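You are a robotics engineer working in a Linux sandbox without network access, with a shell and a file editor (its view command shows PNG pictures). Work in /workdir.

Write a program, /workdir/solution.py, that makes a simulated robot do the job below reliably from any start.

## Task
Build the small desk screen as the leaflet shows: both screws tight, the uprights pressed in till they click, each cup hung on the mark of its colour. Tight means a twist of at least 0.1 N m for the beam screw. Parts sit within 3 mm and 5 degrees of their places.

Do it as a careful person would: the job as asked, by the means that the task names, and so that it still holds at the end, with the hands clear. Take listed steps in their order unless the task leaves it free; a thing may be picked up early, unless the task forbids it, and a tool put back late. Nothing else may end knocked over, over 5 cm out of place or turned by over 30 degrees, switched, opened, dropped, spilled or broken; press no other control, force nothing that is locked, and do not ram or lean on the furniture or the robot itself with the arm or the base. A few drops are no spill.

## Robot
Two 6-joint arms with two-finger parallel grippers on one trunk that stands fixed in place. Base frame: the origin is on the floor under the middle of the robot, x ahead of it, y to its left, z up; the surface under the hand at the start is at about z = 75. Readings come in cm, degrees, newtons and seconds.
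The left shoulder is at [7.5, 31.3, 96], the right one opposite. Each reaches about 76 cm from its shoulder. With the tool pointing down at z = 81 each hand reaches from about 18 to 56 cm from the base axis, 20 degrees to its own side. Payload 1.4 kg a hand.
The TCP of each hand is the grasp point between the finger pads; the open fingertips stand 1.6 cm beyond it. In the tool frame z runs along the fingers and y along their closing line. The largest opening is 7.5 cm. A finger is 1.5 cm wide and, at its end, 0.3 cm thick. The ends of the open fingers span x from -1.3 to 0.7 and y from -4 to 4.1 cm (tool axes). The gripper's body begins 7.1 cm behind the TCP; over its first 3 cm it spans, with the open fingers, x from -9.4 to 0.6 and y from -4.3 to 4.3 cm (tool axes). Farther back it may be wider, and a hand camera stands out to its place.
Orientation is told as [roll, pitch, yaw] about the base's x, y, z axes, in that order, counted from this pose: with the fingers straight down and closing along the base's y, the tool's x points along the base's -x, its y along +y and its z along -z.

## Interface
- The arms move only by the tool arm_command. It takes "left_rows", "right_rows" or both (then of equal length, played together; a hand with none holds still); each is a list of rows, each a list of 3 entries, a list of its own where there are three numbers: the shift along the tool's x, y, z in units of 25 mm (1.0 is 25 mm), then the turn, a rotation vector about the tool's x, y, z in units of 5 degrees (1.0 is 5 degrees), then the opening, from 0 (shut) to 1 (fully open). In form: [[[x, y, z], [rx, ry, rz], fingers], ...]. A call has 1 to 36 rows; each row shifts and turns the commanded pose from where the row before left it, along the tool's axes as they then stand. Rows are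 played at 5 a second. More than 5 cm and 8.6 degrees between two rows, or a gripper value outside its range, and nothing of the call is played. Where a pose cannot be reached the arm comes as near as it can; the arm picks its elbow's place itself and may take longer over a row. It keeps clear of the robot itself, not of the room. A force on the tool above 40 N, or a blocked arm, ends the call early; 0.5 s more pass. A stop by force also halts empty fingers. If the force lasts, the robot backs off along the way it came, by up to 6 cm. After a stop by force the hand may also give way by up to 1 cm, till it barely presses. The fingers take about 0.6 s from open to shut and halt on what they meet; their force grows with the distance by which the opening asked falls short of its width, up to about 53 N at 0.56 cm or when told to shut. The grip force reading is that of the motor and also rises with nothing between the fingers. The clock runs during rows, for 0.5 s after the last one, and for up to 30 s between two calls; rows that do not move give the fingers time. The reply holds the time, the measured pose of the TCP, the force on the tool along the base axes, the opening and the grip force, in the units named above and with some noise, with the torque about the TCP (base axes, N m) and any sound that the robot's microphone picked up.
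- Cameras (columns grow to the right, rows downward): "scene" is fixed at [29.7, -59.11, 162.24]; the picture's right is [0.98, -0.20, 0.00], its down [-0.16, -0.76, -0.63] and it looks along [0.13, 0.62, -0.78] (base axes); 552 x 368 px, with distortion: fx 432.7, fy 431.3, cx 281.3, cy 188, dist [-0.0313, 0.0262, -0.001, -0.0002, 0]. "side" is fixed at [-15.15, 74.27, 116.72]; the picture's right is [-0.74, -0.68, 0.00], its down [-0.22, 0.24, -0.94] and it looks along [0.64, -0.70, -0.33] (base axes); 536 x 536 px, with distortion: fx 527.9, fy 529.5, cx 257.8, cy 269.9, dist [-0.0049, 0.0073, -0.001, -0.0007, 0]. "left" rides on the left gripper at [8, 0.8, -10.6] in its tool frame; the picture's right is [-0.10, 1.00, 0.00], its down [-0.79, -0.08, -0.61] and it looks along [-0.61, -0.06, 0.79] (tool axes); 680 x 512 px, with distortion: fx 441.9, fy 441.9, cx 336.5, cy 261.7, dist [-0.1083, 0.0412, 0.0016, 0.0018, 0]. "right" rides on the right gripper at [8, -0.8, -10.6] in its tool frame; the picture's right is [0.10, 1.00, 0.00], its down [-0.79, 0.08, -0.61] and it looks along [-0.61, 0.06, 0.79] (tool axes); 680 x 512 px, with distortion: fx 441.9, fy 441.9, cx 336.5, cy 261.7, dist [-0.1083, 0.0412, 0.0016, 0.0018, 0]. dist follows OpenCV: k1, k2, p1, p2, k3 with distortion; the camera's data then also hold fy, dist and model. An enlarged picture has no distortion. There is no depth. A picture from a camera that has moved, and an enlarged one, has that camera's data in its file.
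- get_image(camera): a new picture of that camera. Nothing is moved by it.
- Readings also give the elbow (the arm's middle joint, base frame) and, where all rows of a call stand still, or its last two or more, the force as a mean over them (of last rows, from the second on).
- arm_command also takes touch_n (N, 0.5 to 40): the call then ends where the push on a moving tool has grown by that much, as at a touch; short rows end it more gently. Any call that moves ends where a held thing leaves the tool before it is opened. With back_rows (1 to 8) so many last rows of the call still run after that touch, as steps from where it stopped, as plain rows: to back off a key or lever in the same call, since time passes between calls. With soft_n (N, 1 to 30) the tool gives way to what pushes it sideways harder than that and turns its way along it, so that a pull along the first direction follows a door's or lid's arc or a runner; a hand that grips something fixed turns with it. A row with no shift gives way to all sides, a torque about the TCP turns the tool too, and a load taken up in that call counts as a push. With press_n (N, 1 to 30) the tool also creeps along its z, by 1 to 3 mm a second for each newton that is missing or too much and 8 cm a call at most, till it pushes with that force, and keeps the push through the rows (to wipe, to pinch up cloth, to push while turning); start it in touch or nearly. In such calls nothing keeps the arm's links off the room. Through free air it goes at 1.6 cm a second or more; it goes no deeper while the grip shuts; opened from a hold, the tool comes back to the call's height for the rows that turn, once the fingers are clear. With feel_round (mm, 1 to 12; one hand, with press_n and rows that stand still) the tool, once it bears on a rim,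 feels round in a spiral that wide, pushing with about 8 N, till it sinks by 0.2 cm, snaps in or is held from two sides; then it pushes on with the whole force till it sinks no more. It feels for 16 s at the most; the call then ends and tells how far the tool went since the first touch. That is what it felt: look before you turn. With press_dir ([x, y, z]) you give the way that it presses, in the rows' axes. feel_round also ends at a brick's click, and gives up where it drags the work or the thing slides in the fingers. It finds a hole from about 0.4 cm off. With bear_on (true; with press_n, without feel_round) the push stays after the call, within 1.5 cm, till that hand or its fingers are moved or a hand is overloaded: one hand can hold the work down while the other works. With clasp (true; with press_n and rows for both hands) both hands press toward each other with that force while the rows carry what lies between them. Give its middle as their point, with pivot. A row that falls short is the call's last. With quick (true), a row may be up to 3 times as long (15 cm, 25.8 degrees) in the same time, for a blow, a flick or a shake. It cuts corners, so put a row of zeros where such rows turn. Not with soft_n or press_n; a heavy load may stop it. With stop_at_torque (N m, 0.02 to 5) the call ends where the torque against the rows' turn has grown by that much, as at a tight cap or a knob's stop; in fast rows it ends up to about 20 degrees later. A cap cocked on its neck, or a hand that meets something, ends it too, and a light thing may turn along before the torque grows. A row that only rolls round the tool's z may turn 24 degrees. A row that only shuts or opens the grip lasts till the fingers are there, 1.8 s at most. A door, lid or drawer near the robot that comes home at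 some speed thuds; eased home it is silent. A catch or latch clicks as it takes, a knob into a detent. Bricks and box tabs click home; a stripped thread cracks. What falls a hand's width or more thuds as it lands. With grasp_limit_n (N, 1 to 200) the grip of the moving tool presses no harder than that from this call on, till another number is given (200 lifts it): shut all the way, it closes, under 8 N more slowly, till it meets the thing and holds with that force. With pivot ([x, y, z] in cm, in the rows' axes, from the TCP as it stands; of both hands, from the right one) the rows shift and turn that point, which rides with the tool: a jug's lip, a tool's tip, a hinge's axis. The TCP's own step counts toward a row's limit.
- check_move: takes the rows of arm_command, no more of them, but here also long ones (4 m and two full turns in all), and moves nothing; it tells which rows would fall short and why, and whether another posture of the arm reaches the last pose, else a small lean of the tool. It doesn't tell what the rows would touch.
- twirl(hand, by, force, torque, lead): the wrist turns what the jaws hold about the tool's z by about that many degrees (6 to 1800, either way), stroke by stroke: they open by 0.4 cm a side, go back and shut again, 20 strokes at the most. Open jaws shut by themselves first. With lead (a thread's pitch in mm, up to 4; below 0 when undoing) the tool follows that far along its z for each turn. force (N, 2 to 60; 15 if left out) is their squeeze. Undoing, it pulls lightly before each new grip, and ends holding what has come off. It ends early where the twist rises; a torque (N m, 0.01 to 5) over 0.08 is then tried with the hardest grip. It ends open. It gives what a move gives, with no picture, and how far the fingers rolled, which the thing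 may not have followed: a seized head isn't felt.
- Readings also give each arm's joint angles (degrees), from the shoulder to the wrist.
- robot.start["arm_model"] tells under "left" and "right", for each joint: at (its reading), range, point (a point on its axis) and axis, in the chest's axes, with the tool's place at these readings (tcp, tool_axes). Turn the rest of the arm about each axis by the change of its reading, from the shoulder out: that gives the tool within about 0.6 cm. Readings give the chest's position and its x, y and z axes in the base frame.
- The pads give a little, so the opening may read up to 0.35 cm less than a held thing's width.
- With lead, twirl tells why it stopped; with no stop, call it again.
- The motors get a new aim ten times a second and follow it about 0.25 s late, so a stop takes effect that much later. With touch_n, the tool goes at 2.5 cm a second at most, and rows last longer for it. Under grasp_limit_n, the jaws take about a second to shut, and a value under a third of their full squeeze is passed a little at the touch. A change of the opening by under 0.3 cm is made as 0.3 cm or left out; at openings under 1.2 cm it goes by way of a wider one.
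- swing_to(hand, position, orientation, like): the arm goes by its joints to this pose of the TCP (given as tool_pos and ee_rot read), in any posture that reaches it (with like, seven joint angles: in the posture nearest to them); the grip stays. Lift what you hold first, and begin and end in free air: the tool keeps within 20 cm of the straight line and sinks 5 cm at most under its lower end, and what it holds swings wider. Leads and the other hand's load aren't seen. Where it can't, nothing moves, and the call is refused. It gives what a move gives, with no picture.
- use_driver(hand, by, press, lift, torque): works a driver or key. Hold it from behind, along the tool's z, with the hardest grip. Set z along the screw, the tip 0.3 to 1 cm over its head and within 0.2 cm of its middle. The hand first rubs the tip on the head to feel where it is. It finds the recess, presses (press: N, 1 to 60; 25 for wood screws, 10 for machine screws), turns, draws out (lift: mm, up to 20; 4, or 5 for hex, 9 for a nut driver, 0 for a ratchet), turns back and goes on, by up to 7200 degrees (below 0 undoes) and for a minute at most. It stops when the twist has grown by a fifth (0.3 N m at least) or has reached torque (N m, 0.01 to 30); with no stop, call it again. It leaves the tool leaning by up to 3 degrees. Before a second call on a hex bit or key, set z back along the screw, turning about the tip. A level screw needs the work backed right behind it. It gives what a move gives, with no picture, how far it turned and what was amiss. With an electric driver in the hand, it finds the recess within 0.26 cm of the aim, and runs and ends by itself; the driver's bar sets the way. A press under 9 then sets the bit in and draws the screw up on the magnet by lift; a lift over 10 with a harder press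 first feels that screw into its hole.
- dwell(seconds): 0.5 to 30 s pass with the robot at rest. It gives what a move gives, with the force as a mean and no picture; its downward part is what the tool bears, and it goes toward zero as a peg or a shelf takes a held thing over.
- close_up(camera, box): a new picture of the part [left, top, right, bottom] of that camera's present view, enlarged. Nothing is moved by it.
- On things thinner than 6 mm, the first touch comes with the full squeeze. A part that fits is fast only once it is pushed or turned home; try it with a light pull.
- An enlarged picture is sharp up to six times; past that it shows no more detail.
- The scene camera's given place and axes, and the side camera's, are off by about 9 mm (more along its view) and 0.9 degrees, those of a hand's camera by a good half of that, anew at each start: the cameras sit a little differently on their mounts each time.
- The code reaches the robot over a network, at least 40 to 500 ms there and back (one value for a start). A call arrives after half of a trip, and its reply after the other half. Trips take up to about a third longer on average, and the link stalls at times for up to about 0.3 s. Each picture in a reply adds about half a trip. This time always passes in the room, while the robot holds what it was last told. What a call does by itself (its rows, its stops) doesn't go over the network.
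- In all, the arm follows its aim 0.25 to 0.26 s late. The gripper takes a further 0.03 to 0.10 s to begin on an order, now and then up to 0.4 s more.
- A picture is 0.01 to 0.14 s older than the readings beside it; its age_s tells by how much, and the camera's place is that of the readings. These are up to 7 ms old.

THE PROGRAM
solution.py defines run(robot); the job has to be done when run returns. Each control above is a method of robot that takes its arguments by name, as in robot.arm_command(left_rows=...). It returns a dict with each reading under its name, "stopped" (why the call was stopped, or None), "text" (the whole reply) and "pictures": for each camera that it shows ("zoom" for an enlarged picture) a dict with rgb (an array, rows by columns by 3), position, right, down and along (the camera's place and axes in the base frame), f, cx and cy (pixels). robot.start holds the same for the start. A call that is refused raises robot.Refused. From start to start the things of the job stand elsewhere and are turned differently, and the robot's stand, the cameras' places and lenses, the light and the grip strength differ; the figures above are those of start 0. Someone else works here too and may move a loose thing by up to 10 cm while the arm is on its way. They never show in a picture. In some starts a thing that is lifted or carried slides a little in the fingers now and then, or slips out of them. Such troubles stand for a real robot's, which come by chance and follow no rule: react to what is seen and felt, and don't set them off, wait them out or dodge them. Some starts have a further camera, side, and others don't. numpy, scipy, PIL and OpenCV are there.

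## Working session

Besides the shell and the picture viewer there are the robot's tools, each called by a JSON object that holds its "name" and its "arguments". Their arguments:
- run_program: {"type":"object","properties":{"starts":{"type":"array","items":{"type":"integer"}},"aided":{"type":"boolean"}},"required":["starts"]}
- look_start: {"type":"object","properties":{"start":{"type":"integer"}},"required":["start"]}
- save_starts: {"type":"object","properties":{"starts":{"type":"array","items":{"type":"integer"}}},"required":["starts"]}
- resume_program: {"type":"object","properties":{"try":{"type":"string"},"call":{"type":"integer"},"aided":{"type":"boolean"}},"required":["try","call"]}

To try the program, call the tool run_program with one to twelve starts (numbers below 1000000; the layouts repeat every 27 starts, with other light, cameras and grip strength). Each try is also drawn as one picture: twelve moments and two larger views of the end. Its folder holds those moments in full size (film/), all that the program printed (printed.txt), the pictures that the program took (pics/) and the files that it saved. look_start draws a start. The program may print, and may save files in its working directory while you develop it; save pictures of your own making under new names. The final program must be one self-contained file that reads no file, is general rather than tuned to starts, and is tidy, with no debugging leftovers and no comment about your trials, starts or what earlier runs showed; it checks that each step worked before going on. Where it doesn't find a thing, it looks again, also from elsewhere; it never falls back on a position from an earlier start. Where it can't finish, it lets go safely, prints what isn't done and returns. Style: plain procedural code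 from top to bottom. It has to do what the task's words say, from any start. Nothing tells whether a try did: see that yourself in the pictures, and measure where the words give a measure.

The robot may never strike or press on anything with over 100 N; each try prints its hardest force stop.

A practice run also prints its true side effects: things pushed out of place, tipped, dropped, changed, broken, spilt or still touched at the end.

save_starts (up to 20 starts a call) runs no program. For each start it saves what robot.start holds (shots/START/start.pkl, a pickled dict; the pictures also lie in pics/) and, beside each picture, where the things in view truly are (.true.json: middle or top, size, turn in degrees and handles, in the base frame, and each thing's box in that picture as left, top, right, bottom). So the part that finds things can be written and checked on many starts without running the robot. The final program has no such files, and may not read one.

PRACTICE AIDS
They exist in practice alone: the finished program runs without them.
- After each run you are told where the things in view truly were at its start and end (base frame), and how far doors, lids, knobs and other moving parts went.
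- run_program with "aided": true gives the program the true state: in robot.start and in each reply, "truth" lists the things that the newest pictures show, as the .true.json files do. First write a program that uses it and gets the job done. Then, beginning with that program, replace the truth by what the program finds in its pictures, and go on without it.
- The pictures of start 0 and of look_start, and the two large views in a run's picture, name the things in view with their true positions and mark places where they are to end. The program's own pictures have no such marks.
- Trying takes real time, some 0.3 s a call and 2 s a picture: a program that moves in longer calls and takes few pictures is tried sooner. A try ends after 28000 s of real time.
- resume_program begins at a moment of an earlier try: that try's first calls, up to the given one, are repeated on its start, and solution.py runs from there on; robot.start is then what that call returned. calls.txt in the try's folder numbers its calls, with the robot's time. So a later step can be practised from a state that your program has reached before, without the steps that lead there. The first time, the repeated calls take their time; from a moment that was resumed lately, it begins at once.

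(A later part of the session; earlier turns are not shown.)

{"name": "run_program", "arguments": {"starts": [1092,1093,1094,1122,1123,1097,1098,1100,1102,1104,1117,1133], "aided": true}}

```text
start 1092: the program ran to its end; ended at 3297 s after 1716 calls; force stops 0; side effects: none; picture: runs/058_start1092/film.png
truly, at the start (base frame, cm): screen foot middle [61.6, 5.2, 77.4], turned -91.0 degrees; round spacer middle [66.7, 27.7, 76.5], turned 164.0 degrees; round spacer middle [73.8, 41.6, 76.5], turned 163.0 degrees; short beam middle [42.0, -12.8, 76.2], turned -83.0 degrees; felt slat middle [37.2, 30.4, 77.8], turned -84.0 degrees; felt slat middle [40.9, 30.8, 77.8], turned -84.0 degrees; felt slat middle [33.4, 30.0, 77.8], turned -84.0 degrees; top rail middle [27.0, -11.4, 75.7], turned -96.0 degrees; pen cup middle [51.4, -14.1, 79.4], turned -92.0 degrees; clip cup middle [53.0, -22.3, 77.7], turned -90.0 degrees; note cup middle [53.8, -35.0, 78.4], turned -99.0 degrees; beam screw middle [49.0, 29.6, 77.2], turned -180.0 degrees; grooved upright middle [51.9, 39.1, 84.5], turned -90.0 degrees; beam screw middle [49.0, 25.6, 77.2], turned -180.0 degrees; grooved upright middle [51.9, 33.1, 84.5], turned -90.0 degrees; slat rest middle [37.2, 30.4, 76.0], turned -84.0 degrees
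truly, at the end (base frame, cm): screen foot middle [40.3, 0.3, 77.4], turned -133.0 degrees; round spacer middle [33.4, -6.9, 77.3], turned -6.0 degrees; round spacer middle [47.1, 7.6, 77.3], turned 41.0 degrees; short beam middle [40.3, 0.4, 80.0], turned 47.0 degrees; felt slat middle [40.4, 0.5, 84.1], turned -133.0 degrees; felt slat middle [40.3, 0.3, 88.5], turned 47.0 degrees; felt slat middle [40.3, 0.3, 92.9], turned 47.0 degrees; top rail middle [40.3, 0.5, 96.1], turned -133.0 degrees; pen cup middle [46.2, 9.4, 92.7], turned -133.0 degrees; clip cup middle [39.1, 1.8, 94.5], turned -133.0 degrees; note cup middle [32.1, -6.1, 93.7], turned -133.0 degrees; beam screw middle [33.4, -6.9, 80.4], turned -166.0 degrees; grooved upright middle [28.5, -12.2, 87.9], turned 47.0 degrees; beam screw middle [47.1, 7.6, 80.4], turned 91.0 degrees; grooved upright middle [52.0, 13.0, 88.0], turned -133.0 degrees; slat rest middle [37.2, 30.4, 76.0], turned -85.0 degrees
The desk screen is built.

start 1093: the program ran to its end; ended at 3507 s after 1831 calls; force stops 0; side effects: none; picture: runs/058_start1093/film.png
truly, at the start (base frame, cm): screen foot middle [61.5, 7.0, 77.4], turned -90.0 degrees; round spacer middle [74.1, 32.4, 76.5], turned 169.0 degrees; round spacer middle [64.5, 40.9, 76.5], turned 165.0 degrees; short beam middle [40.5, -15.8, 76.2], turned -88.0 degrees; felt slat middle [31.2, 27.5, 77.8], turned -78.0 degrees; felt slat middle [34.9, 28.3, 77.8], turned -78.0 degrees; felt slat middle [27.5, 26.7, 77.8], turned -78.0 degrees; top rail middle [32.3, -11.0, 75.7], turned -84.0 degrees; pen cup middle [49.0, -11.2, 79.4], turned -91.0 degrees; clip cup middle [50.2, -21.1, 77.7], turned -98.0 degrees; note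 cup middle [50.0, -30.5, 78.4], turned -83.0 degrees; beam screw middle [49.0, 35.4, 77.2], turned 176.0 degrees; grooved upright middle [52.6, 44.7, 84.5], turned -94.0 degrees; beam screw middle [48.7, 31.4, 77.2], turned 176.0 degrees; grooved upright middle [52.2, 38.7, 84.5], turned -94.0 degrees; slat rest middle [31.2, 27.5, 76.0], turned -78.0 degrees
truly, at the end (base frame, cm): screen foot middle [39.0, 0.0, 77.4], turned -137.0 degrees; round spacer middle [46.3, 6.8, 77.3], turned 60.0 degrees; round spacer middle [31.6, -6.8, 77.3], turned 7.0 degrees; short beam middle [39.0, 0.0, 80.0], turned -137.0 degrees; felt slat middle [39.0, 0.1, 84.1], turned -137.0 degrees; felt slat middle [39.1, 0.0, 88.5], turned -137.0 degrees; felt slat middle [39.0, -0.1, 92.9], turned -137.0 degrees; top rail middle [39.1, 0.0, 96.1], turned -137.0 degrees; pen cup middle [45.6, 8.5, 92.7], turned -137.0 degrees; clip cup middle [37.8, 1.3, 94.5], turned -137.0 degrees; note cup middle [30.4, -5.9, 93.7], turned -137.0 degrees; beam screw middle [31.7, -6.8, 80.4], turned -142.0 degrees; grooved upright middle [26.4, -11.7, 87.9], turned 43.0 degrees; beam screw middle [46.3, 6.8, 80.4], turned 84.0 degrees; grooved upright middle [51.7, 11.7, 88.0], turned -137.0 degrees; slat rest middle [31.1, 27.4, 76.0], turned -78.0 degrees
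The desk screen is built.

start 1094: the program ran to its end; ended at 3266 s after 1843 calls; force stops 1, the hardest at 40 N; side effects: none; picture: runs/058_start1094/film.png
truly, at the start (base frame, cm): screen foot middle [61.9, 8.7, 77.4], turned -91.0 degrees; round spacer middle [73.2, 26.6, 76.5], turned 160.0 degrees; round spacer middle [61.0, 40.1, 76.5], turned -153.0 degrees; short beam middle [41.8, -16.1, 76.2], turned -87.0 degrees; felt slat middle [32.5, 28.3, 77.8], turned -85.0 degrees; felt slat middle [36.3, 28.7, 77.8], turned -85.0 degrees; felt slat middle [28.7, 28.0, 77.8], turned -85.0 degrees; top rail middle [29.5, -11.3, 75.7], turned -89.0 degrees; pen cup middle [52.7, -13.7, 79.4], turned -87.0 degrees; clip cup middle [53.9, -22.1, 77.7], turned -106.0 degrees; note cup middle [57.1, -37.0, 78.4], turned -114.0 degrees; beam screw middle [49.5, 31.1, 77.2], turned -179.0 degrees; grooved upright middle [52.4, 40.7, 84.5], turned -89.0 degrees; beam screw middle [49.6, 27.1, 77.2], turned -179.0 degrees; grooved upright middle [52.5, 34.7, 84.5], turned -89.0 degrees; slat rest middle [32.5, 28.3, 76.0], turned -85.0 degrees
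truly, at the end (base frame, cm): screen foot middle [38.8, -0.1, 77.4], turned -134.0 degrees; round spacer middle [45.7, 7.2, 77.3], turned 34.0 degrees; round spacer middle [31.9, -7.3, 77.3], turned 29.0 degrees; short beam middle [38.8, -0.1, 80.0], turned -134.0 degrees; felt slat middle [38.8, -0.1, 84.1], turned -134.0 degrees; felt slat middle [38.8, -0.2, 88.5], turned -134.0 degrees; felt slat middle [38.7, -0.2, 92.9], turned -134.0 degrees; top rail middle [38.9, -0.1, 96.1], turned -134.0 degrees; pen cup middle [44.8, 8.8, 92.7], turned -134.0 degrees; clip cup middle [37.6, 1.2, 94.5], turned -134.0 degrees; note cup middle [30.5, -6.6, 93.7], turned -134.0 degrees; beam screw middle [31.9, -7.3, 80.4], turned -152.0 degrees; grooved upright middle [26.9, -12.5, 87.9], turned 47.0 degrees; beam screw middle [45.7, 7.2, 80.4], turned 64.0 degrees; grooved upright middle [50.7, 12.3, 87.9], turned -134.0 degrees; slat rest middle [32.5, 28.3, 76.0], turned -84.0 degrees
The desk screen is built.

start 1122: the program ran to its end; ended at 3076 s after 1742 calls; force stops 0; side effects: none; picture: runs/058_start1122/film.png
truly, at the start (base frame, cm): screen foot middle [61.5, 7.0, 77.4], turned -90.0 degrees; round spacer middle [74.0, 30.7, 76.5], turned 153.0 degrees; round spacer middle [63.8, 44.2, 76.5], turned -175.0 degrees; short beam middle [42.8, -14.5, 76.2], turned -86.0 degrees; felt slat middle [35.0, 32.4, 77.8], turned -88.0 degrees; felt slat middle [38.8, 32.5, 77.8], turned -88.0 degrees; felt slat middle [31.2, 32.2, 77.8], turned -88.0 degrees; top rail middle [29.2, -11.6, 75.7], turned -100.0 degrees; pen cup middle [51.1, -12.7, 79.4], turned -88.0 degrees; clip cup middle [53.6, -20.7, 77.7], turned -78.0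 degrees; note cup middle [53.0, -31.2, 78.4], turned -93.0 degrees; beam screw middle [48.8, 24.3, 77.2], turned -179.0 degrees; grooved upright middle [51.6, 33.9, 84.5], turned -89.0 degrees; beam screw middle [48.8, 20.3, 77.2], turned -179.0 degrees; grooved upright middle [51.7, 27.9, 84.5], turned -89.0 degrees; slat rest middle [35.0, 32.4, 76.0], turned -88.0 degrees
truly, at the end (base frame, cm): screen foot middle [39.8, -0.2, 77.4], turned -140.0 degrees; round spacer middle [47.4, 6.2, 77.3], turned 133.0 degrees; round spacer middle [32.1, -6.6, 77.3], turned 30.0 degrees; short beam middle [39.7, -0.2, 80.0], turned -140.0 degrees; felt slat middle [39.7, -0.3, 84.1], turned -140.0 degrees; felt slat middle [39.7, -0.3, 88.5], turned -140.0 degrees; felt slat middle [39.7, -0.3, 92.9], turned -140.0 degrees; top rail middle [39.7, -0.1, 96.1], turned -140.0 degrees; pen cup middle [46.7, 8.0, 92.7], turned -140.0 degrees; clip cup middle [38.6, 1.2, 94.5], turned -140.0 degrees; note cup middle [30.8, -5.6, 93.7], turned -140.0 degrees; beam screw middle [32.1, -6.6, 80.4], turned 70.0 degrees; grooved upright middle [26.6, -11.3, 88.0], turned 41.0 degrees; beam screw middle [47.5, 6.2, 80.4], turned -46.0 degrees; grooved upright middle [52.9, 10.8, 87.9], turned -140.0 degrees; slat rest middle [35.0, 32.4, 76.0], turned -88.0 degrees
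The desk screen is built.

start 1123: the program ran to its end; ended at 2991 s after 1745 calls; force stops 0; side effects: none; picture: runs/058_start1123/film.png
truly, at the start (base frame, cm): screen foot middle [61.9, 6.3, 77.4], turned -90.0 degrees; round spacer middle [71.0, 28.8, 76.5], turned -161.0 degrees; round spacer middle [68.4, 44.8, 76.5], turned -141.0 degrees; short beam middle [42.8, -21.6, 76.2], turned -92.0 degrees; felt slat middle [34.8, 28.6, 77.8], turned -96.0 degrees; felt slat middle [38.6, 28.2, 77.8], turned -96.0 degrees; felt slat middle [31.0, 28.9, 77.8], turned -96.0 degrees; top rail middle [31.2, -14.3, 75.7], turned -101.0 degrees; pen cup middle [51.5, -13.1, 79.4], turned -92.0 degrees; clip cup middle [51.0, -24.4, 77.7], turned -105.0 degrees; note cup middle [51.4, -34.6, 78.4], turned -108.0 degrees; beam screw middle [49.5, 21.7, 77.2], turned 179.0 degrees; grooved upright middle [52.6, 31.2, 84.5], turned -91.0 degrees; beam screw middle [49.5, 17.7, 77.2], turned 179.0 degrees; grooved upright middle [52.6, 25.2, 84.5], turned -91.0 degrees; slat rest middle [34.8, 28.6, 76.0], turned -96.0 degrees
truly, at the end (base frame, cm): screen foot middle [37.5, -1.3, 77.4], turned -141.0 degrees; round spacer middle [45.3, 5.0, 77.3], turned 85.0 degrees; round spacer middle [29.8, -7.6, 77.3], turned 46.0 degrees; short beam middle [37.5, -1.3, 80.0], turned -141.0 degrees; felt slat middle [37.6, -1.3, 84.1], turned -141.0 degrees; felt slat middle [37.4, -1.4, 88.5], turned -141.0 degrees; felt slat middle [37.4, -1.4, 92.9], turned -141.0 degrees; top rail middle [37.6, -1.3, 96.1], turned -141.0 degrees; pen cup middle [44.5, 6.8, 92.7], turned -141.0 degrees; clip cup middle [36.4, 0.1, 94.5], turned -141.0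 degrees; note cup middle [28.5, -6.6, 93.7], turned -141.0 degrees; beam screw middle [29.8, -7.6, 80.4], turned 66.0 degrees; grooved upright middle [24.2, -12.2, 87.9], turned 40.0 degrees; beam screw middle [45.3, 5.0, 80.4], turned 60.0 degrees; grooved upright middle [50.8, 9.6, 87.9], turned -140.0 degrees; slat rest middle [34.8, 28.6, 76.0], turned -95.0 degrees
The desk screen is built.

start 1097: the program ran to its end; ended at 3058 s after 1705 calls; force stops 0; side effects: none; picture: runs/058_start1097/film.png
truly, at the start (base frame, cm): screen foot middle [61.4, 5.8, 77.4], turned -90.0 degrees; round spacer middle [64.2, 30.8, 76.5], turned 153.0 degrees; round spacer middle [68.7, 42.3, 76.5], turned -156.0 degrees; short beam middle [41.3, -18.4, 76.2], turned -89.0 degrees; felt slat middle [30.6, 27.1, 77.8], turned -109.0 degrees; felt slat middle [34.2, 25.9, 77.8], turned -109.0 degrees; felt slat middle [27.0, 28.4, 77.8], turned -109.0 degrees; top rail middle [28.8, -13.9, 75.7], turned -73.0 degrees; pen cup middle [50.7, -4.4, 79.4], turned -117.0 degrees; clip cup middle [49.2, -14.7, 77.7], turned -108.0 degrees; note cup middle [54.2, -32.9, 78.4], turned -82.0 degrees; beam screw middle [49.6, 31.3, 77.2], turned 177.0 degrees; grooved upright middle [53.2, 40.6, 84.5], turned -93.0 degrees; beam screw middle [49.4, 27.3, 77.2], turned 177.0 degrees; grooved upright middle [52.8, 34.6, 84.5], turned -93.0 degrees; slat rest middle [30.6, 27.1, 76.0], turned -109.0 degrees
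truly, at the end (base frame, cm): screen foot middle [39.5, 1.5, 77.4], turned -139.0 degrees; round spacer middle [47.1, 8.0, 77.3], turned 38.0 degrees; round spacer middle [31.9, -5.0, 77.3], turned 86.0 degrees; short beam middle [39.5, 1.5, 80.0], turned 41.0 degrees; felt slat middle [39.6, 1.5, 84.1], turned 41.0 degrees; felt slat middle [39.6, 1.5, 88.5], turned -139.0 degrees; felt slat middle [39.5, 1.4, 92.9], turned 41.0 degrees; top rail middle [39.6, 1.5, 96.1], turned -139.0 degrees; pen cup middle [46.4, 9.8, 92.7], turned -139.0 degrees; clip cup middle [38.5, 2.9, 94.5], turned -139.0 degrees; note cup middle [30.6, -4.1, 93.7], turned -140.0 degrees; beam screw middle [31.9, -5.0, 80.4], turned 52.0 degrees; grooved upright middle [26.5, -9.7, 87.9], turned 41.0 degrees; beam screw middle [47.1, 8.0, 80.4], turned 63.0 degrees; grooved upright middle [52.6, 12.8, 87.9], turned -139.0 degrees; slat rest middle [30.6, 27.1, 76.0], turned -109.0 degrees
The desk screen is built.

start 1098: the program ran to its end; ended at 2882 s after 1735 calls; force stops 0; side effects: none; picture: runs/058_start1098/film.png
truly, at the start (base frame, cm): screen foot middle [61.5, 7.0, 77.4], turned -90.0 degrees; round spacer middle [64.9, 29.8, 76.5], turned 156.0 degrees; round spacer middle [63.0, 44.7, 76.5], turned 178.0 degrees; short beam middle [41.6, -19.8, 76.2], turned -91.0 degrees; felt slat middle [33.9, 28.1, 77.8], turned -79.0 degrees; felt slat middle [37.7, 28.8, 77.8], turned -79.0 degrees; felt slat middle [30.2, 27.3, 77.8], turned -79.0 degrees; top rail middle [33.1, -17.2, 75.7], turned -99.0 degrees; pen cup middle [49.1, -12.6, 79.4], turned -91.0 degrees; clip cup middle [51.2, -25.1, 77.7], turned -108.0 degrees; note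 cup middle [50.5, -35.2, 78.4], turned -103.0 degrees; beam screw middle [49.8, 34.3, 77.2], turned -177.0 degrees; grooved upright middle [52.3, 44.0, 84.5], turned -87.0 degrees; beam screw middle [50.1, 30.3, 77.2], turned -177.0 degrees; grooved upright middle [52.6, 38.0, 84.5], turned -87.0 degrees; slat rest middle [33.9, 28.1, 76.0], turned -79.0 degrees
truly, at the end (base frame, cm): screen foot middle [40.0, 0.8, 77.4], turned -135.0 degrees; round spacer middle [47.1, 7.8, 77.3], turned 150.0 degrees; round spacer middle [32.9, -6.2, 77.3], turned -8.0 degrees; short beam middle [40.0, 0.8, 80.0], turned -136.0 degrees; felt slat middle [40.0, 0.8, 84.1], turned 44.0 degrees; felt slat middle [40.0, 0.8, 88.5], turned -136.0 degrees; felt slat middle [40.0, 0.8, 92.9], turned -136.0 degrees; top rail middle [40.1, 0.9, 96.1], turned -135.0 degrees; pen cup middle [46.4, 9.6, 92.7], turned -135.0 degrees; clip cup middle [38.8, 2.2, 94.5], turned -135.0 degrees; note cup middle [31.5, -5.3, 93.7], turned -136.0 degrees; beam screw middle [32.9, -6.2, 80.4], turned 64.0 degrees; grooved upright middle [27.7, -11.2, 87.9], turned 45.0 degrees; beam screw middle [47.1, 7.9, 80.4], turned -154.0 degrees; grooved upright middle [52.3, 12.9, 87.9], turned -136.0 degrees; slat rest middle [33.8, 28.1, 76.0], turned -78.0 degrees
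The desk screen is built.

start 1100: the program ran to its end; ended at 3330 s after 1789 calls; force stops 0; side effects: none; picture: runs/058_start1100/film.png
truly, at the start (base frame, cm): screen foot middle [61.7, 8.8, 77.4], turned -90.0 degrees; round spacer middle [66.2, 32.2, 76.5], turned -180.0 degrees; round spacer middle [63.7, 40.3, 76.5], turned 163.0 degrees; short beam middle [43.9, -8.8, 76.2], turned -89.0 degrees; felt slat middle [34.5, 28.9, 77.8], turned -94.0 degrees; felt slat middle [38.3, 28.6, 77.8], turned -94.0 degrees; felt slat middle [30.7, 29.2, 77.8], turned -94.0 degrees; top rail middle [33.4, -20.5, 75.7], turned -102.0 degrees; pen cup middle [51.3, -13.0, 79.4], turned -90.0 degrees; clip cup middle [51.3, -22.0, 77.7], turned -90.0 degrees; note cup middle [51.4, -30.1, 78.4], turned -89.0 degrees; beam screw middle [49.9, 35.5, 77.2], turned 176.0 degrees; grooved upright middle [53.5, 44.7, 84.5], turned -94.0 degrees; beam screw middle [49.7, 31.5, 77.2], turned 176.0 degrees; grooved upright middle [53.1, 38.8, 84.5], turned -94.0 degrees; slat rest middle [34.5, 28.9, 76.0], turned -94.0 degrees
truly, at the end (base frame, cm): screen foot middle [39.1, 2.4, 77.4], turned -133.0 degrees; round spacer middle [45.9, 9.6, 77.3], turned 166.0 degrees; round spacer middle [32.3, -4.9, 77.3], turned -4.0 degrees; short beam middle [39.2, 2.4, 80.0], turned 47.0 degrees; felt slat middle [39.3, 2.5, 84.1], turned -133.0 degrees; felt slat middle [39.2, 2.3, 88.5], turned -133.0 degrees; felt slat middle [39.1, 2.3, 92.9], turned -133.0 degrees; top rail middle [39.3, 2.4, 96.1], turned -133.0 degrees; pen cup middle [45.1, 11.3, 92.7], turned -133.0 degrees; clip cup middle [37.9, 3.6, 94.5], turned -133.0 degrees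; note cup middle [30.9, -4.2, 93.7], turned -133.0 degrees; beam screw middle [32.3, -5.0, 80.4], turned 73.0 degrees; grooved upright middle [27.5, -10.2, 87.9], turned 47.0 degrees; beam screw middle [46.0, 9.7, 80.4], turned 66.0 degrees; grooved upright middle [50.9, 15.0, 87.9], turned -133.0 degrees; slat rest middle [34.6, 28.9, 76.0], turned -94.0 degrees
The desk screen is built.

start 1102: the program ran to its end; ended at 3382 s after 1982 calls; force stops 0; side effects: none; picture: runs/058_start1102/film.png
truly, at the start (base frame, cm): screen foot middle [61.5, 12.0, 77.4], turned -90.0 degrees; round spacer middle [66.8, 37.7, 76.5], turned 176.0 degrees; round spacer middle [67.1, 49.4, 76.5], turned 177.0 degrees; short beam middle [42.3, -15.5, 76.2], turned -85.0 degrees; felt slat middle [33.5, 30.5, 77.8], turned -98.0 degrees; felt slat middle [37.3, 30.0, 77.8], turned -98.0 degrees; felt slat middle [29.8, 31.0, 77.8], turned -98.0 degrees; top rail middle [33.3, -11.1, 75.7], turned -89.0 degrees; pen cup middle [51.1, -6.4, 79.4], turned -90.0 degrees; clip cup middle [51.4, -14.0, 77.7], turned -92.0 degrees; note cup middle [51.3, -24.9, 78.4], turned -82.0 degrees; beam screw middle [49.0, 33.6, 77.2], turned -175.0 degrees; grooved upright middle [51.1, 43.3, 84.5], turned -85.0 degrees; beam screw middle [49.3, 29.6, 77.2], turned -175.0 degrees; grooved upright middle [51.7, 37.3, 84.5], turned -85.0 degrees; slat rest middle [33.5, 30.5, 76.0], turned -98.0 degrees
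truly, at the end (base frame, cm): screen foot middle [39.1, 3.4, 77.4], turned -128.0 degrees; round spacer middle [32.9, -4.4, 77.3], turned 9.0 degrees; round spacer middle [45.2, 11.3, 77.3], turned -123.0 degrees; short beam middle [39.0, 3.4, 80.0], turned 52.0 degrees; felt slat middle [39.1, 3.5, 84.1], turned 52.0 degrees; felt slat middle [39.0, 3.4, 88.5], turned -128.0 degrees; felt slat middle [39.0, 3.4, 92.9], turned 52.0 degrees; top rail middle [39.0, 3.6, 96.1], turned -128.0 degrees; pen cup middle [44.1, 12.9, 92.7], turned -128.0 degrees; clip cup middle [37.6, 4.7, 94.5], turned -128.0 degrees; note cup middle [31.4, -3.7, 93.7], turned -128.0 degrees; beam screw middle [32.9, -4.5, 80.4], turned 90.0 degrees; grooved upright middle [28.4, -10.1, 87.9], turned 53.0 degrees; beam screw middle [45.2, 11.3, 80.4], turned 56.0 degrees; grooved upright middle [49.6, 17.0, 87.9], turned -129.0 degrees; slat rest middle [33.6, 30.5, 76.0], turned -98.0 degrees
The desk screen is built.

start 1104: the program ran to its end; ended at 2931 s after 1734 calls; force stops 0; side effects: none; picture: runs/058_start1104/film.png
truly, at the start (base frame, cm): screen foot middle [61.5, 7.0, 77.4], turned -90.0 degrees; round spacer middle [69.9, 34.0, 76.5], turned 159.0 degrees; round spacer middle [60.9, 38.7, 76.5], turned -173.0 degrees; short beam middle [42.4, -8.5, 76.2], turned -93.0 degrees; felt slat middle [37.2, 30.3, 77.8], turned -91.0 degrees; felt slat middle [41.0, 30.3, 77.8], turned -91.0 degrees; felt slat middle [33.4, 30.4, 77.8], turned -91.0 degrees; top rail middle [27.5, -6.6, 75.7], turned -78.0 degrees; pen cup middle [50.5, -13.4, 79.4], turned -84.0 degrees; clip cup middle [51.8, -22.4, 77.7], turned -88.0 degrees; note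 cup middle [53.5, -32.1, 78.4], turned -101.0 degrees; grooved upright middle [50.8, 42.2, 84.5], turned -86.0 degrees; grooved upright middle [51.2, 36.2, 84.5], turned -86.0 degrees; slat rest middle [37.2, 30.3, 76.0], turned -91.0 degrees; fittings block middle [49.7, 35.9, 76.1], turned -86.0 degrees; cross screwdriver middle [62.7, -27.5, 76.5], turned -103.0 degrees
truly, at the end (base frame, cm): screen foot middle [40.3, 1.2, 77.4], turned -137.0 degrees; round spacer middle [47.5, 8.1, 77.3], turned 78.0 degrees; round spacer middle [33.0, -5.6, 77.3], turned 147.0 degrees; short beam middle [40.2, 1.2, 80.0], turned 43.0 degrees; felt slat middle [40.3, 1.3, 84.1], turned 43.0 degrees; felt slat middle [40.3, 1.2, 88.5], turned -137.0 degrees; felt slat middle [40.2, 1.1, 92.9], turned -137.0 degrees; top rail middle [40.3, 1.3, 96.1], turned -137.0 degrees; pen cup middle [46.7, 9.7, 92.7], turned -137.0 degrees; clip cup middle [39.1, 2.6, 94.5], turned -137.0 degrees; note cup middle [31.7, -4.7, 93.7], turned -137.0 degrees; grooved upright middle [27.7, -10.6, 87.9], turned 43.0 degrees; grooved upright middle [52.8, 13.0, 87.9], turned -137.0 degrees; slat rest middle [37.1, 30.4, 76.0], turned -91.0 degrees; fittings block middle [49.7, 35.9, 76.1], turned -86.0 degrees; cross screwdriver middle [62.7, -27.5, 76.5], turned -103.0 degrees
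The desk screen is built.

start 1117: the program ran to its end; ended at 3631 s after 1899 calls; force stops 0; side effects: none; picture: runs/058_start1117/film.png
truly, at the start (base frame, cm): screen foot middle [61.5, 12.0, 77.4], turned -90.0 degrees; round spacer middle [70.0, 36.5, 76.5], turned -168.0 degrees; round spacer middle [59.8, 42.7, 76.5], turned -166.0 degrees; short beam middle [42.2, -10.3, 76.2], turned -84.0 degrees; felt slat middle [28.7, 28.5, 77.8], turned -91.0 degrees; felt slat middle [32.5, 28.4, 77.8], turned -91.0 degrees; felt slat middle [24.9, 28.6, 77.8], turned -91.0 degrees; top rail middle [29.6, -9.2, 75.7], turned -98.0 degrees; pen cup middle [51.4, -7.8, 79.4], turned -93.0 degrees; clip cup middle [51.9, -15.7, 77.7], turned -92.0 degrees; note cup middle [51.4, -25.3, 78.4], turned -98.0 degrees; beam screw middle [48.6, 32.7, 77.2], turned 177.0 degrees; grooved upright middle [52.2, 42.0, 84.5], turned -93.0 degrees; beam screw middle [48.4, 28.7, 77.2], turned 177.0 degrees; grooved upright middle [51.8, 36.0, 84.5], turned -93.0 degrees; slat rest middle [28.7, 28.5, 76.0], turned -91.0 degrees
truly, at the end (base frame, cm): screen foot middle [38.4, 3.2, 77.4], turned -134.0 degrees; round spacer middle [45.3, 10.4, 77.3], turned 175.0 degrees; round spacer middle [31.4, -3.9, 77.3], turned 114.0 degrees; short beam middle [38.3, 3.2, 80.0], turned 46.0 degrees; felt slat middle [38.4, 3.3, 84.1], turned -134.0 degrees; felt slat middle [38.2, 3.1, 88.5], turned 46.0 degrees; felt slat middle [38.2, 3.1, 92.9], turned 46.0 degrees; top rail middle [38.4, 3.3, 96.1], turned -134.0 degrees; pen cup middle [44.4, 12.1, 92.7], turned -134.0 degrees; clip cup middle [37.1, 4.6, 94.5], turned -134.0 degrees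; note cup middle [29.9, -3.2, 93.7], turned -134.0 degrees; beam screw middle [31.4, -4.0, 80.4], turned 118.0 degrees; grooved upright middle [26.4, -9.2, 87.9], turned 47.0 degrees; beam screw middle [45.3, 10.4, 80.4], turned 78.0 degrees; grooved upright middle [50.2, 15.6, 88.0], turned -134.0 degrees; slat rest middle [28.7, 28.5, 76.0], turned -92.0 degrees
The desk screen is built.

start 1133: the program ran to its end; ended at 2992 s after 1911 calls; force stops 0; side effects: none; picture: runs/058_start1133/film.png
truly, at the start (base frame, cm): screen foot middle [61.5, 7.0, 77.4], turned -90.0 degrees; round spacer middle [75.2, 18.8, 76.5], turned -152.0 degrees; round spacer middle [73.0, 37.2, 76.5], turned -160.0 degrees; short beam middle [40.8, -11.5, 76.2], turned -90.0 degrees; felt slat middle [36.4, 26.8, 77.8], turned -79.0 degrees; felt slat middle [40.1, 27.6, 77.8], turned -79.0 degrees; felt slat middle [32.6, 26.1, 77.8], turned -79.0 degrees; top rail middle [33.4, -20.0, 75.7], turned -92.0 degrees; pen cup middle [48.8, -10.9, 79.4], turned -94.0 degrees; clip cup middle [53.6, -24.9, 77.7], turned -123.0 degrees; note cup middle [53.4, -33.8, 78.4], turned -97.0 degrees; beam screw middle [49.8, 32.8, 77.2], turned 174.0 degrees; grooved upright middle [53.9, 41.9, 84.5], turned -96.0 degrees; beam screw middle [49.4, 28.8, 77.2], turned 174.0 degrees; grooved upright middle [53.2, 35.9, 84.5], turned -96.0 degrees; slat rest middle [36.4, 26.8, 76.0], turned -79.0 degrees
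truly, at the end (base frame, cm): screen foot middle [40.1, 2.0, 77.4], turned -135.0 degrees; round spacer middle [47.1, 9.0, 77.3], turned -152.0 degrees; round spacer middle [33.1, -5.1, 77.3], turned 91.0 degrees; short beam middle [40.0, 2.0, 80.0], turned -135.0 degrees; felt slat middle [40.1, 2.1, 84.1], turned -135.0 degrees; felt slat middle [40.1, 2.0, 88.5], turned -135.0 degrees; felt slat middle [40.1, 2.0, 92.9], turned -135.0 degrees; top rail middle [40.1, 2.1, 96.1], turned -134.0 degrees; pen cup middle [46.2, 10.8, 92.7], turned -134.0 degrees; clip cup middle [38.9, 3.4, 94.5], turned -134.0 degrees; note cup middle [31.6, -4.3, 93.7], turned -135.0 degrees; grooved upright middle [27.9, -10.2, 87.9], turned 46.0 degrees; grooved upright middle [52.1, 14.2, 87.9], turned -134.0 degrees; slat rest middle [36.2, 27.1, 76.0], turned -79.0 degrees; fittings block middle [51.6, 35.9, 76.1], turned -96.0 degrees
The desk screen is built.
```

```bash
cd /workdir/dev; grep -E "SLID" ../runs/058_start*/trace.txt | cut -c1-150; echo; grep -c "  ends" ../runs/058_start*/trace.txt; echo; grep -E "^PUT .* False|LOST|lost|slipped" ../runs/058_start*/trace.txt | cut -c1-200 | head -30; echo; grep -h FINAL ../runs/058_start*/trace.txt | cut -c1-900
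```

```text
../runs/058_start1094/trace.txt:  SLID left beige slat 8.53
../runs/058_start1094/trace.txt:  SLID left beige slat -8.27

../runs/058_start1092/trace.txt:27
../runs/058_start1093/trace.txt:34
../runs/058_start1094/trace.txt:39
../runs/058_start1097/trace.txt:12
../runs/058_start1098/trace.txt:20
../runs/058_start1100/trace.txt:22
../runs/058_start1102/trace.txt:37
../runs/058_start1104/trace.txt:27
../runs/058_start1117/trace.txt:30
../runs/058_start1122/trace.txt:25
../runs/058_start1123/trace.txt:25
../runs/058_start1133/trace.txt:66

../runs/058_start1092/trace.txt:PUT brown slat False ((brown slat [-0.77 0.55 0.00] 0.30 0))
../runs/058_start1092/trace.txt:PUT brown slat False ((brown slat [-0.77 0.55 0.00] 0.30 0))
../runs/058_start1092/trace.txt:PUT brown slat False ((brown slat [-0.77 0.55 0.00] 0.30 0))
../runs/058_start1092/trace.txt:PUT brown slat False ((brown slat [-0.77 0.55 0.00] 0.30 0))
../runs/058_start1093/trace.txt:PUT brown slat False ((brown slat [0.65 0.36 0.10] 0.27 7))
../runs/058_start1094/trace.txt:PUT brown slat False ((brown slat [0.48 -0.09 0.00] 0.45 0))
../runs/058_start1094/trace.txt:PUT beige slat False ((beige slat [-0.37 8.26 0.00] 0.60 0))
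../runs/058_start1100/trace.txt:PUT brown slat False ((brown slat [0.36 -0.08 -0.00] -0.05 0))
../runs/058_start1100/trace.txt:PUT beige slat False ((beige slat [0.44 0.01 0.00] -0.13 0))
../runs/058_start1102/trace.txt:PUT teal slat False ((teal slat [-0.66 -0.36 0.25] -0.31 7))
../runs/058_start1102/trace.txt:PUT pen False ((pen [-0.12 -0.24 -0.06] -0.76 0))
../runs/058_start1117/trace.txt:PUT spacer 2 False ((spacer 2 [0.65 -0.23 -0.03] 0.00 0))
../runs/058_start1133/trace.txt:PUT beige slat False ((beige slat [-0.47 0.02 0.16] 0.72 2))

FINAL ((round [9.97 -0.14 2.30] 0) (round [-9.98 -0.01 2.30] 0) (short [-0.07 -0.07 5.00] 0) (felt [-0.21 -0.06 9.10] 0) (felt [-0.00 -0.00 13.50] 0) (felt [-0.00 -0.00 17.90] 0) (top [-0.15 -0.14 21.10] 0) (pen [-10.68 -1.89 17.70] 2) (clip [-0.28 -1.90 19.50] 3) (note [10.27 -1.63 18.70] 1) (beam [9.97 -0.14 5.40] 0) (grooved [17.19 -0.10 12.90] 0) (beam [-9.98 -0.01 5.40] 0) (grooved [-17.27 -0.10 13.00] 0))
FINAL ((round [-9.98 0.01 2.30] 0) (round [10.05 -0.07 2.30] 0) (short [0.00 0.00 5.00] 0) (felt [-0.07 -0.07 9.10] 0) (felt [-0.07 0.07 13.50] 0) (felt [0.07 0.07 17.90] 0) (top [-0.07 0.07 21.10] 0) (pen [-10.62 -1.72 17.70] 2) (clip [-0.01 -1.77 19.50] 2) (note [10.31 -1.55 18.70] 1) (beam [9.98 -0.01 5.40] 0) (grooved [17.19 -0.04 12.90] 0) (beam [-9.98 0.01 5.40] 0) (grooved [-17.27 0.10 13.00] 0))
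FINAL ((round [-10.04 -0.11 2.30] 0) (round [9.97 0.04 2.30] 0) (short [0.00 0.00 5.00] 0) (felt [0.00 0.00 9.10] 0) (felt [0.07 0.07 13.50] 0) (felt [0.14 -0.00 17.90] 0) (top [-0.07 0.07 21.10] 0) (pen [-10.57 -1.87 17.70] 1) (clip [-0.10 -1.77 19.50] 1) (note [10.44 -1.46 18.70] 0) (beam [9.97 0.04 5.40] 0) (grooved [17.19 0.05 12.90] 0) (beam [-10.04 -0.11 5.40] 0) (grooved [-17.19 -0.05 12.90] 0))
FINAL ((round [-10.00 0.08 2.30] 0) (round [10.00 -0.08 2.30] 0) (short [0.00 0.00 5.00] 0) (felt [-0.08 0.07 9.10] 0) (felt [-0.08 0.07 13.50] 0) (felt [0.07 0.08 17.90] 0) (top [-0.08 0.07 21.10] 0) (pen [-10.65 -1.74 17.70] 1) (clip [-0.16 -1.71 19.50] 2) (note [10.39 -1.61 18.70] 1) (beam [10.00 -0.08 5.40] 0) (grooved [17.16 -0.08 12.90] 0) (beam [-10.00 0.08 5.40] 0) (grooved [-17.30 0.07 12.90] 0))
FINAL ((round [-9.97 0.07 2.30] 0) (round [9.97 -0.07 2.30] 0) (short [0.00 0.00 5.00] 0) (felt [0.00 0.00 9.10] 0) (felt [0.00 0.00 13.50] 0) (felt [0.00 0.00 17.90] 0) (top [-0.14 0.00 21.10] 0) (pen [-10.75 -1.70 17.70] 1) (clip [-0.14 -1.84 19.50] 2) (note [10.32 -1.70 18.70] 1) (beam [9.97 -0.07 5.40] 0) (grooved [17.18 -0.21 12.90] 0) (beam [-10.04 0.00 5.40] 0) (grooved [-17.25 0.14 12.90] 0))
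FINAL ((round [-9.90 0.06 2.30] 0) (round [9.98 0.01 2.30] 0) (short [-0.07 0.07 5.00] 0) (felt [-0.21 0.08 9.10] 0) (felt [0.00 0.14 13.50] 0) (felt [0.07 0.07 17.90] 0) (top [-0.14 0.15 21.10] 0) (pen [-10.60 -1.68 17.70] 1) (clip [-0.06 -1.70 19.50] 1) (note [10.42 -1.50 18.70] 1) (beam [10.05 0.07 5.40] 0) (grooved [17.13 0.11 12.90] 0) (beam [-10.04 0.07 5.40] 0) (grooved [-17.26 0.04 12.90] 0))
FINAL ((round [9.96 -0.08 2.30] 0) (round [-9.98 -0.06 2.30] 0) (short [0.06 -0.08 5.00] 0) (felt [-0.08 -0.06 9.10] 0) (felt [0.06 -0.08 13.50] 0) (felt [0.06 -0.08 17.90] 0) (top [-0.10 -0.20 21.10] 0) (pen [-10.56 -1.91 17.70] 2) (clip [-0.10 -1.98 19.50] 3) (note [10.34 -1.70 18.70] 2) (beam [10.04 -0.02 5.40] 0) (grooved [17.23 -0.12 12.90] 0) (beam [-9.98 -0.06 5.40] 0) (grooved [-17.18 -0.10 12.90] 0))
FINAL ((round [-9.97 -0.14 2.30] 0) (round [9.98 -0.01 2.30] 0) (short [0.07 -0.07 5.00] 0) (felt [-0.07 -0.07 9.10] 0) (felt [0.00 0.00 13.50] 0) (felt [0.14 0.00 17.90] 0) (top [-0.07 -0.07 21.10] 0) (pen [-10.48 -1.85 17.70] 1) (clip [-0.08 -1.84 19.50] 2) (note [10.31 -1.55 18.70] 1) (grooved [17.26 0.04 12.90] 0) (grooved [-17.19 -0.10 12.90] 0))
FINAL ((round [-9.97 -0.04 2.30] 0) (round [9.97 -0.10 2.30] 0) (short [0.07 -0.07 5.00] 0) (felt [-0.07 -0.07 9.10] 0) (felt [0.21 -0.07 13.50] 0) (felt [0.21 -0.07 17.90] 0) (top [-0.07 -0.07 21.10] 0) (pen [-10.57 -1.87 17.70] 1) (clip [-0.10 -1.91 19.50] 2) (note [10.51 -1.67 18.70] 1) (beam [10.04 -0.03 5.40] 0) (grooved [17.26 -0.02 12.90] 0) (beam [-9.97 -0.04 5.40] 0) (grooved [-17.12 -0.13 13.00] 0))
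FINAL ((round [-9.94 -0.02 2.30] 0) (round [10.01 -0.05 2.30] 0) (short [0.08 -0.06 5.00] 0) (felt [0.14 0.01 9.10] 0) (felt [0.14 0.01 13.50] 0) (felt [0.14 0.01 17.90] 0) (top [0.01 -0.14 21.10] 0) (pen [-10.56 -1.85 17.70] 2) (clip [0.02 -1.84 19.50] 3) (note [10.37 -1.65 18.70] 3) (beam [10.01 -0.05 5.40] 0) (grooved [17.25 0.02 13.00] 0) (beam [-10.01 0.05 5.40] 0) (grooved [-17.11 -0.01 12.90] 0))
FINAL ((round [-10.03 0.01 2.30] 0) (round [9.95 0.05 2.30] 0) (short [0.00 0.00 5.00] 0) (felt [-0.08 0.06 9.10] 0) (felt [0.14 0.01 13.50] 0) (felt [0.14 0.01 17.90] 0) (top [-0.08 0.06 21.10] 0) (pen [-10.54 -1.89 17.70] 1) (clip [-0.03 -1.78 19.50] 2) (note [10.33 -1.55 18.70] 1) (beam [9.95 0.05 5.40] 0) (grooved [17.20 0.10 12.90] 0) (beam [-10.03 0.01 5.40] 0) (grooved [-17.20 -0.10 12.90] 0))
FINAL ((round [-9.90 0.00 2.30] 0) (round [9.97 0.07 2.30] 0) (short [0.07 -0.07 5.00] 0) (felt [-0.07 -0.07 9.10] 0) (felt [0.00 0.00 13.50] 0) (felt [0.00 0.00 17.90] 0) (top [-0.07 -0.07 21.10] 0) (pen [-10.54 -1.91 17.70] 2) (clip [-0.14 -1.84 19.50] 2) (note [10.47 -1.56 18.70] 1) (grooved [17.25 -0.00 12.90] 0) (grooved [-17.11 -0.14 12.90] 0))
```

```bash
cd /workdir/dev; grep -n -E "force on the tool|above 40|stopped|overload" ../runs/058_start1094/trace.txt | cut -c1-260 | head; grep -n "SEATS" parts.py | head; sed -n 1,200p parts.py
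```

```text
649:REPLY 205 arm_command stopped in row 6 (right hand): the arm was blocked; the commanded pose is now the measured one
650:STOPPED right stopped in row 6 (right hand): the arm was blocked; the commanded pose is now the measured one
1771:REPLY 952 arm_command stopped in row 5 (left hand): the force on the tool passed its limit at 40 N (the readings are from after the stop); the commanded pose is now the measured one
1772:STOPPED left stopped in row 5 (left hand): the force on the tool passed its limit at 40 N (the readings are from after the stop); the commanded pose is now the measured one
108:SEATS = {"spacer 1": shift(-STUD, 0, 0.8), "spacer 2": shift(STUD, 0, 0.8), "beam": shift(z=3.8),
111:SEATS.update({name: shift(x, (HOOK + LIP) / 2 - CUPS[name][1], 22.2 - CUPS[name][2]) for name, x in zip(CUPS, (-MARK, 0, MARK))})
from kin import *
# ---------------------------------------------------------------- the parts of the kit
# Each part has its origin in the middle of the face that it rests on; long parts lie along x.
# The screen's front is on the foot's -y side, and a cup's hook points along the cup's +y.

STUD, POST, MARK = 10.0, 17.2, 10.5
CUPS = {"pen": (2.3, 3.35, 8.9), "clip": (2.5, 3.35, 5.4), "note": (2.9, 3.15, 6.9)}
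HOOK, LIP = 2.68, 0.36
SPACERS, SCREWS, UPRIGHTS = ("spacer 1", "spacer 2"), ("screw 1", "screw 2"), ("upright 1", "upright 2")
SLATS = ("brown slat", "beige slat", "teal slat")
FITTINGS = {"screw 1": shift(7.26, -1.5, 3), "screw 2": shift(3.26, -1.5, 3),
            "upright 1": shift(-0.26, 1.5, 2.8), "upright 2": shift(-6.26, 1.5, 2.8)}


def end_patches(colour, near, far, half, z):
    """Patches on the top of a long part: one all along it and one at each end."""
    return [patch(colour, (a, -half, z), (b, half, z)) for a, b in ((-far, far), (-far, -near), (near, far))]


def foot_shape():
    mark = [(-1.3, -2.69, 0.8), (1.3, -2.69, 0.8), (0, -4.62, 0.8)]
    edges = [rounded_rim((-17, 17), (-5, 5), 1.56, 0.8, Z, 0.13), rounded_rim((-17, 17), (-5, 5), 1.56, 0, -Z, 0.13, 0.3)]
    edges += [line(mark[i], mark[i - 1]) for i in range(3)]
    for x in (-STUD, STUD):
        edges += [rod(x, 0, 0.6, 0.8, 4.6, 0.5), ring((x, 0, 4.79), 0.6, radius=0.16), ring((x, 0, 4.79), 0.29, hole=True)]
    patches = [patch("dark", (-16, -4, 0.8), (16, 4, 0.8)), patch("yellow", (-0.3, -3.7, 0.8), (0.3, -3.0, 0.8), 0.2)]
    return shape([box((-17, -5, 0), (17, 5, 0.8))] + [drum(x, 0, 0.6, 0, 4.8) for x in (-STUD, STUD)], edges, patches)


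def spacer_shape():
    edges = [ring((0, 0, 3), 2.6, radius=0.045), ring((0, 0, 0), 2.6, -Z, radius=0.045, weight=0.5), rod(0, 0, 2.6, 0, 3),
             ring((0, 0, 3), 0.75, hole=True)]
    return shape([drum(0, 0, 2.6, 0, 3)], edges, [patch("white", (-1.7, -1.7, 3), (1.7, 1.7, 3))], 0)


def beam_shape():
    low, high = (-19, -2, 0), (19, 2, 2.4)
    holes = [ring((s * x, 0, 2.4), size, hole=True) for s in (-1, 1) for x, size in ((POST, 0.718), (STUD, 0.34))]
    return shape([box(low, high)], [block_edges(low, high, 0.025, 0.4)] + holes, end_patches("grey", 11, 16, 1.5, 2.4), 180)


def screw_shape():
    edges = [ring((0, 0, 0.41), 0.44), ring((0, 0, 0.28), 0.55, weight=0.5), ring((0, 0, 0), 0.55, -Z), rod(0, 0, 0.55, 0, 0.3),
             rod(0, 0, 0.3, -1.95, 0), ring((0, 0, -2), 0.3, -Z, radius=0.1)]
    solids = [drum(0, 0, 0.55, 0, 0.29), drum(0, 0, 0.43, 0, 0.41), drum(0, 0, 0.29, -2, 0)]
    return shape(solids, edges, [patch("grey", (-0.3, -0.3, 0.4), (0.3, 0.3, 0.4))], 0)


def upright_shape():
    base, peg = ((-1.39, -1.05, 0), (1.39, 1.05, 0.7)), ((-0.67, -0.67, -1.8), (0.67, 0.67, 0))
    flanges = [((-1.39, -1.05, 0.7), (1.39, -0.655, 14)), ((-1.39, 0.655, 0.7), (1.39, 1.05, 14))]
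    solids = [box(*block) for block in flanges + [base, peg]] + [box((-0.38, -0.7, 0), (0.38, 0.7, 14.1)), drum(0, 0, 0.4, 14, 15.2)]
    edges = np.vstack([block_edges(*block, 0.015) for block in flanges + [base, peg]])
    edges = [edges[edges[:, 2] < 13.9], rod(0, 0, 0.403, 14.3, 15.15), ring((0, 0, 15.3), 0.403, radius=0.19)]
    edges += [line((a * 0.38, -0.655, 0.7), (a * 0.38, 0.655, 0.7), a * X, Z, weight=0.5) for a in (-1, 1)]
    for a, b in product((-1, 1), repeat=2):
        edges.append(line((a * 0.38, b * 0.655, 0.8), (a * 0.38, b * 0.655, 14), a * X, -b * Y, weight=0.5))
        edges.append(line((-1.39, a * 0.85 + b * 0.2, 14.18), (1.39, a * 0.85 + b * 0.2, 14.18), Z, b * Y, 0.13))
    return shape(solids, edges, [patch("slate", (-0.5, 0, 1), (0.5, 0, 13))], 180)


def slat_shape(colour):
    low, high = (-16.68, -0.6, 0), (16.68, 0.6, 4.4)
    return shape([box(low, high)], [block_edges(low, high, 0.12, 0.6)], end_patches(colour, 13.5, 16.3, 0.15, 4.4), 180)


def rail_shape():
    low, high = (-19, -1.1, 0), (19, 1.1, 1.4)
    edges = [block_edges(low, high, 0.025, 0.4)] + [ring((x, 0, 1.4), 0.478, hole=True) for x in (-POST, POST)]
    edges += [line((x + side, -1.1, 1.4), (x + side, 1.1, 1.4)) for x in (-MARK, 0, MARK) for side in (-2.2, 2.2)]
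    patches = [patch(colour, (x - 1.7, -0.7, 1.4), (x + 1.7, 0.7, 1.4)) for colour, x in (("blue", -MARK), ("yellow", 0), ("red", MARK))]
    return shape([box(low, high)], edges, patches)


def cup_shape(name, colour):
    half, length, top = CUPS[name]
    back, rim = length - HOOK, top - 0.4
    plate, lip = ((-1.5, back - 0.3, rim), (1.5, length, top)), ((-1.5, length - LIP, top - 1.9), (1.5, length, top))
    bumper = (-1.17, back, 0.26), (1.17, back + 0.5, 0.95)
    edges = [rounded_rim((-half, half), (-length, back), 0.51, rim, Z, 0.1),
             rounded_rim((0.3 - half, half - 0.3), (0.3 - length, back - 0.3), 0.36, rim, Z, 0.1, 0.5, True),
             rounded_rim((-half, half), (-length, back), 0.51, 0, -Z, 0.32, 0.4)]
    edges += [line((s * half, y, 0), (s * half, y, rim), s * X, out, 0.51) for s in (-1, 1) for y, out in ((-length, -Y), (back, Y))]
    for low, high in (plate, lip, bumper):
        rows = block_edges(low, high, 0.02)
        seam = (abs(rows[:, 1] - length + LIP) < 0.05) & (rows[:, 2] > top - 0.1) & (abs(rows[:, 3]) > 0.9)
        edges.append(rows[~seam])
    solids = [box(*plate), box(*lip), box(*bumper), box((0.3 - half, 0.3 - length, 0), (half - 0.3, back - 0.3, 0.4))]
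    solids += [box((0.4 - half, y, 0), (half - 0.4, y + 0.28, rim - 0.03)) for y in (-length, back - 0.28)]
    solids += [box((x, 0.4 - length, 0), (x + 0.28, back - 0.4, rim - 0.03)) for x in (-half, half - 0.28)]
    return shape(solids, edges, [patch(colour, (0.8 - half, 0.8 - length, 1), (half - 0.8, back - 0.8, rim)),
                                 patch(colour, (-1, back, top), (1, length - 0.4, top), 0.5)])


def block_shape():
    low, high = (-9.26, -4.02, 0), (9.26, 4.02, 2.2)
    return shape([box(low, high)], [block_edges(low, high, 0.05, 0.4)], [patch("wood", (1.5, -3.5, 2.2), (8.8, 3.5, 2.2))], 180)


SHAPES = {"foot": foot_shape(), "beam": beam_shape(), "rail": rail_shape(), "block": block_shape(),
          "pen": cup_shape("pen", "blue"), "clip": cup_shape("clip", "yellow"), "note": cup_shape("note", "red"),
          "teal slat": slat_shape("teal"), "brown slat": slat_shape("brown"), "beige slat": slat_shape("beige"),
          "upright 1": upright_shape(), "upright 2": upright_shape(), "spacer 1": spacer_shape(), "spacer 2": spacer_shape(),
          "screw 1": screw_shape(), "screw 2": screw_shape()}
REST = [box((-10, -5.5, -0.6), (10, 5.5, 0))] + [box((x - 0.9, -5.5, 0), (x + 0.9, 5.5, 1.4)) for x in (-9, 9)]

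# Where each part belongs, in the foot's axes.
SEATS = {"spacer 1": shift(-STUD, 0, 0.8), "spacer 2": shift(STUD, 0, 0.8), "beam": shift(z=3.8),
         "screw 1": shift(-STUD, 0, 6.2), "screw 2": shift(STUD, 0, 6.2), "upright 1": shift(-POST, 0, 6.2), "upright 2": shift(POST, 0, 6.2),
         "brown slat": shift(z=6.9), "beige slat": shift(z=11.3), "teal slat": shift(z=15.7), "rail": shift(z=20.4)}
SEATS.update({name: shift(x, (HOOK + LIP) / 2 - CUPS[name][1], 22.2 - CUPS[name][2]) for name, x in zip(CUPS, (-MARK, 0, MARK))})


def group_shape(base, riders):
    """The shape of a thing together with the parts that stand on it, each at its pose."""
    solids, edges, patches = list(SHAPES[base]["solids"]), [SHAPES[base]["edges"]], list(SHAPES[base]["patches"][:1])
    for name, T in riders.items():
        part, offset = SHAPES[name], T[:3, 3]
        rows = part["edges"].copy()
        rows[:, :12] = (rows[:, :12].reshape(-1, 4, 3) @ T[:3, :3].T).reshape(-1, 12) + np.r_[offset, np.zeros(9)]
        edges.append(rows)
        solids += [box(low + offset, high + offset, cuts @ shift(*-offset)) for low, high, cuts in part["solids"]]
        patches += [(colour, spots + offset, 0.5) for colour, spots, _ in part["patches"][:1] if np.ptp(spots) > 2]
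    return shape(solids, edges, patches, 360 if riders else SHAPES[base]["period"])


def kind_of(name):
    return "slat" if name in SLATS else "cup" if name in CUPS else name.split()[0]
```

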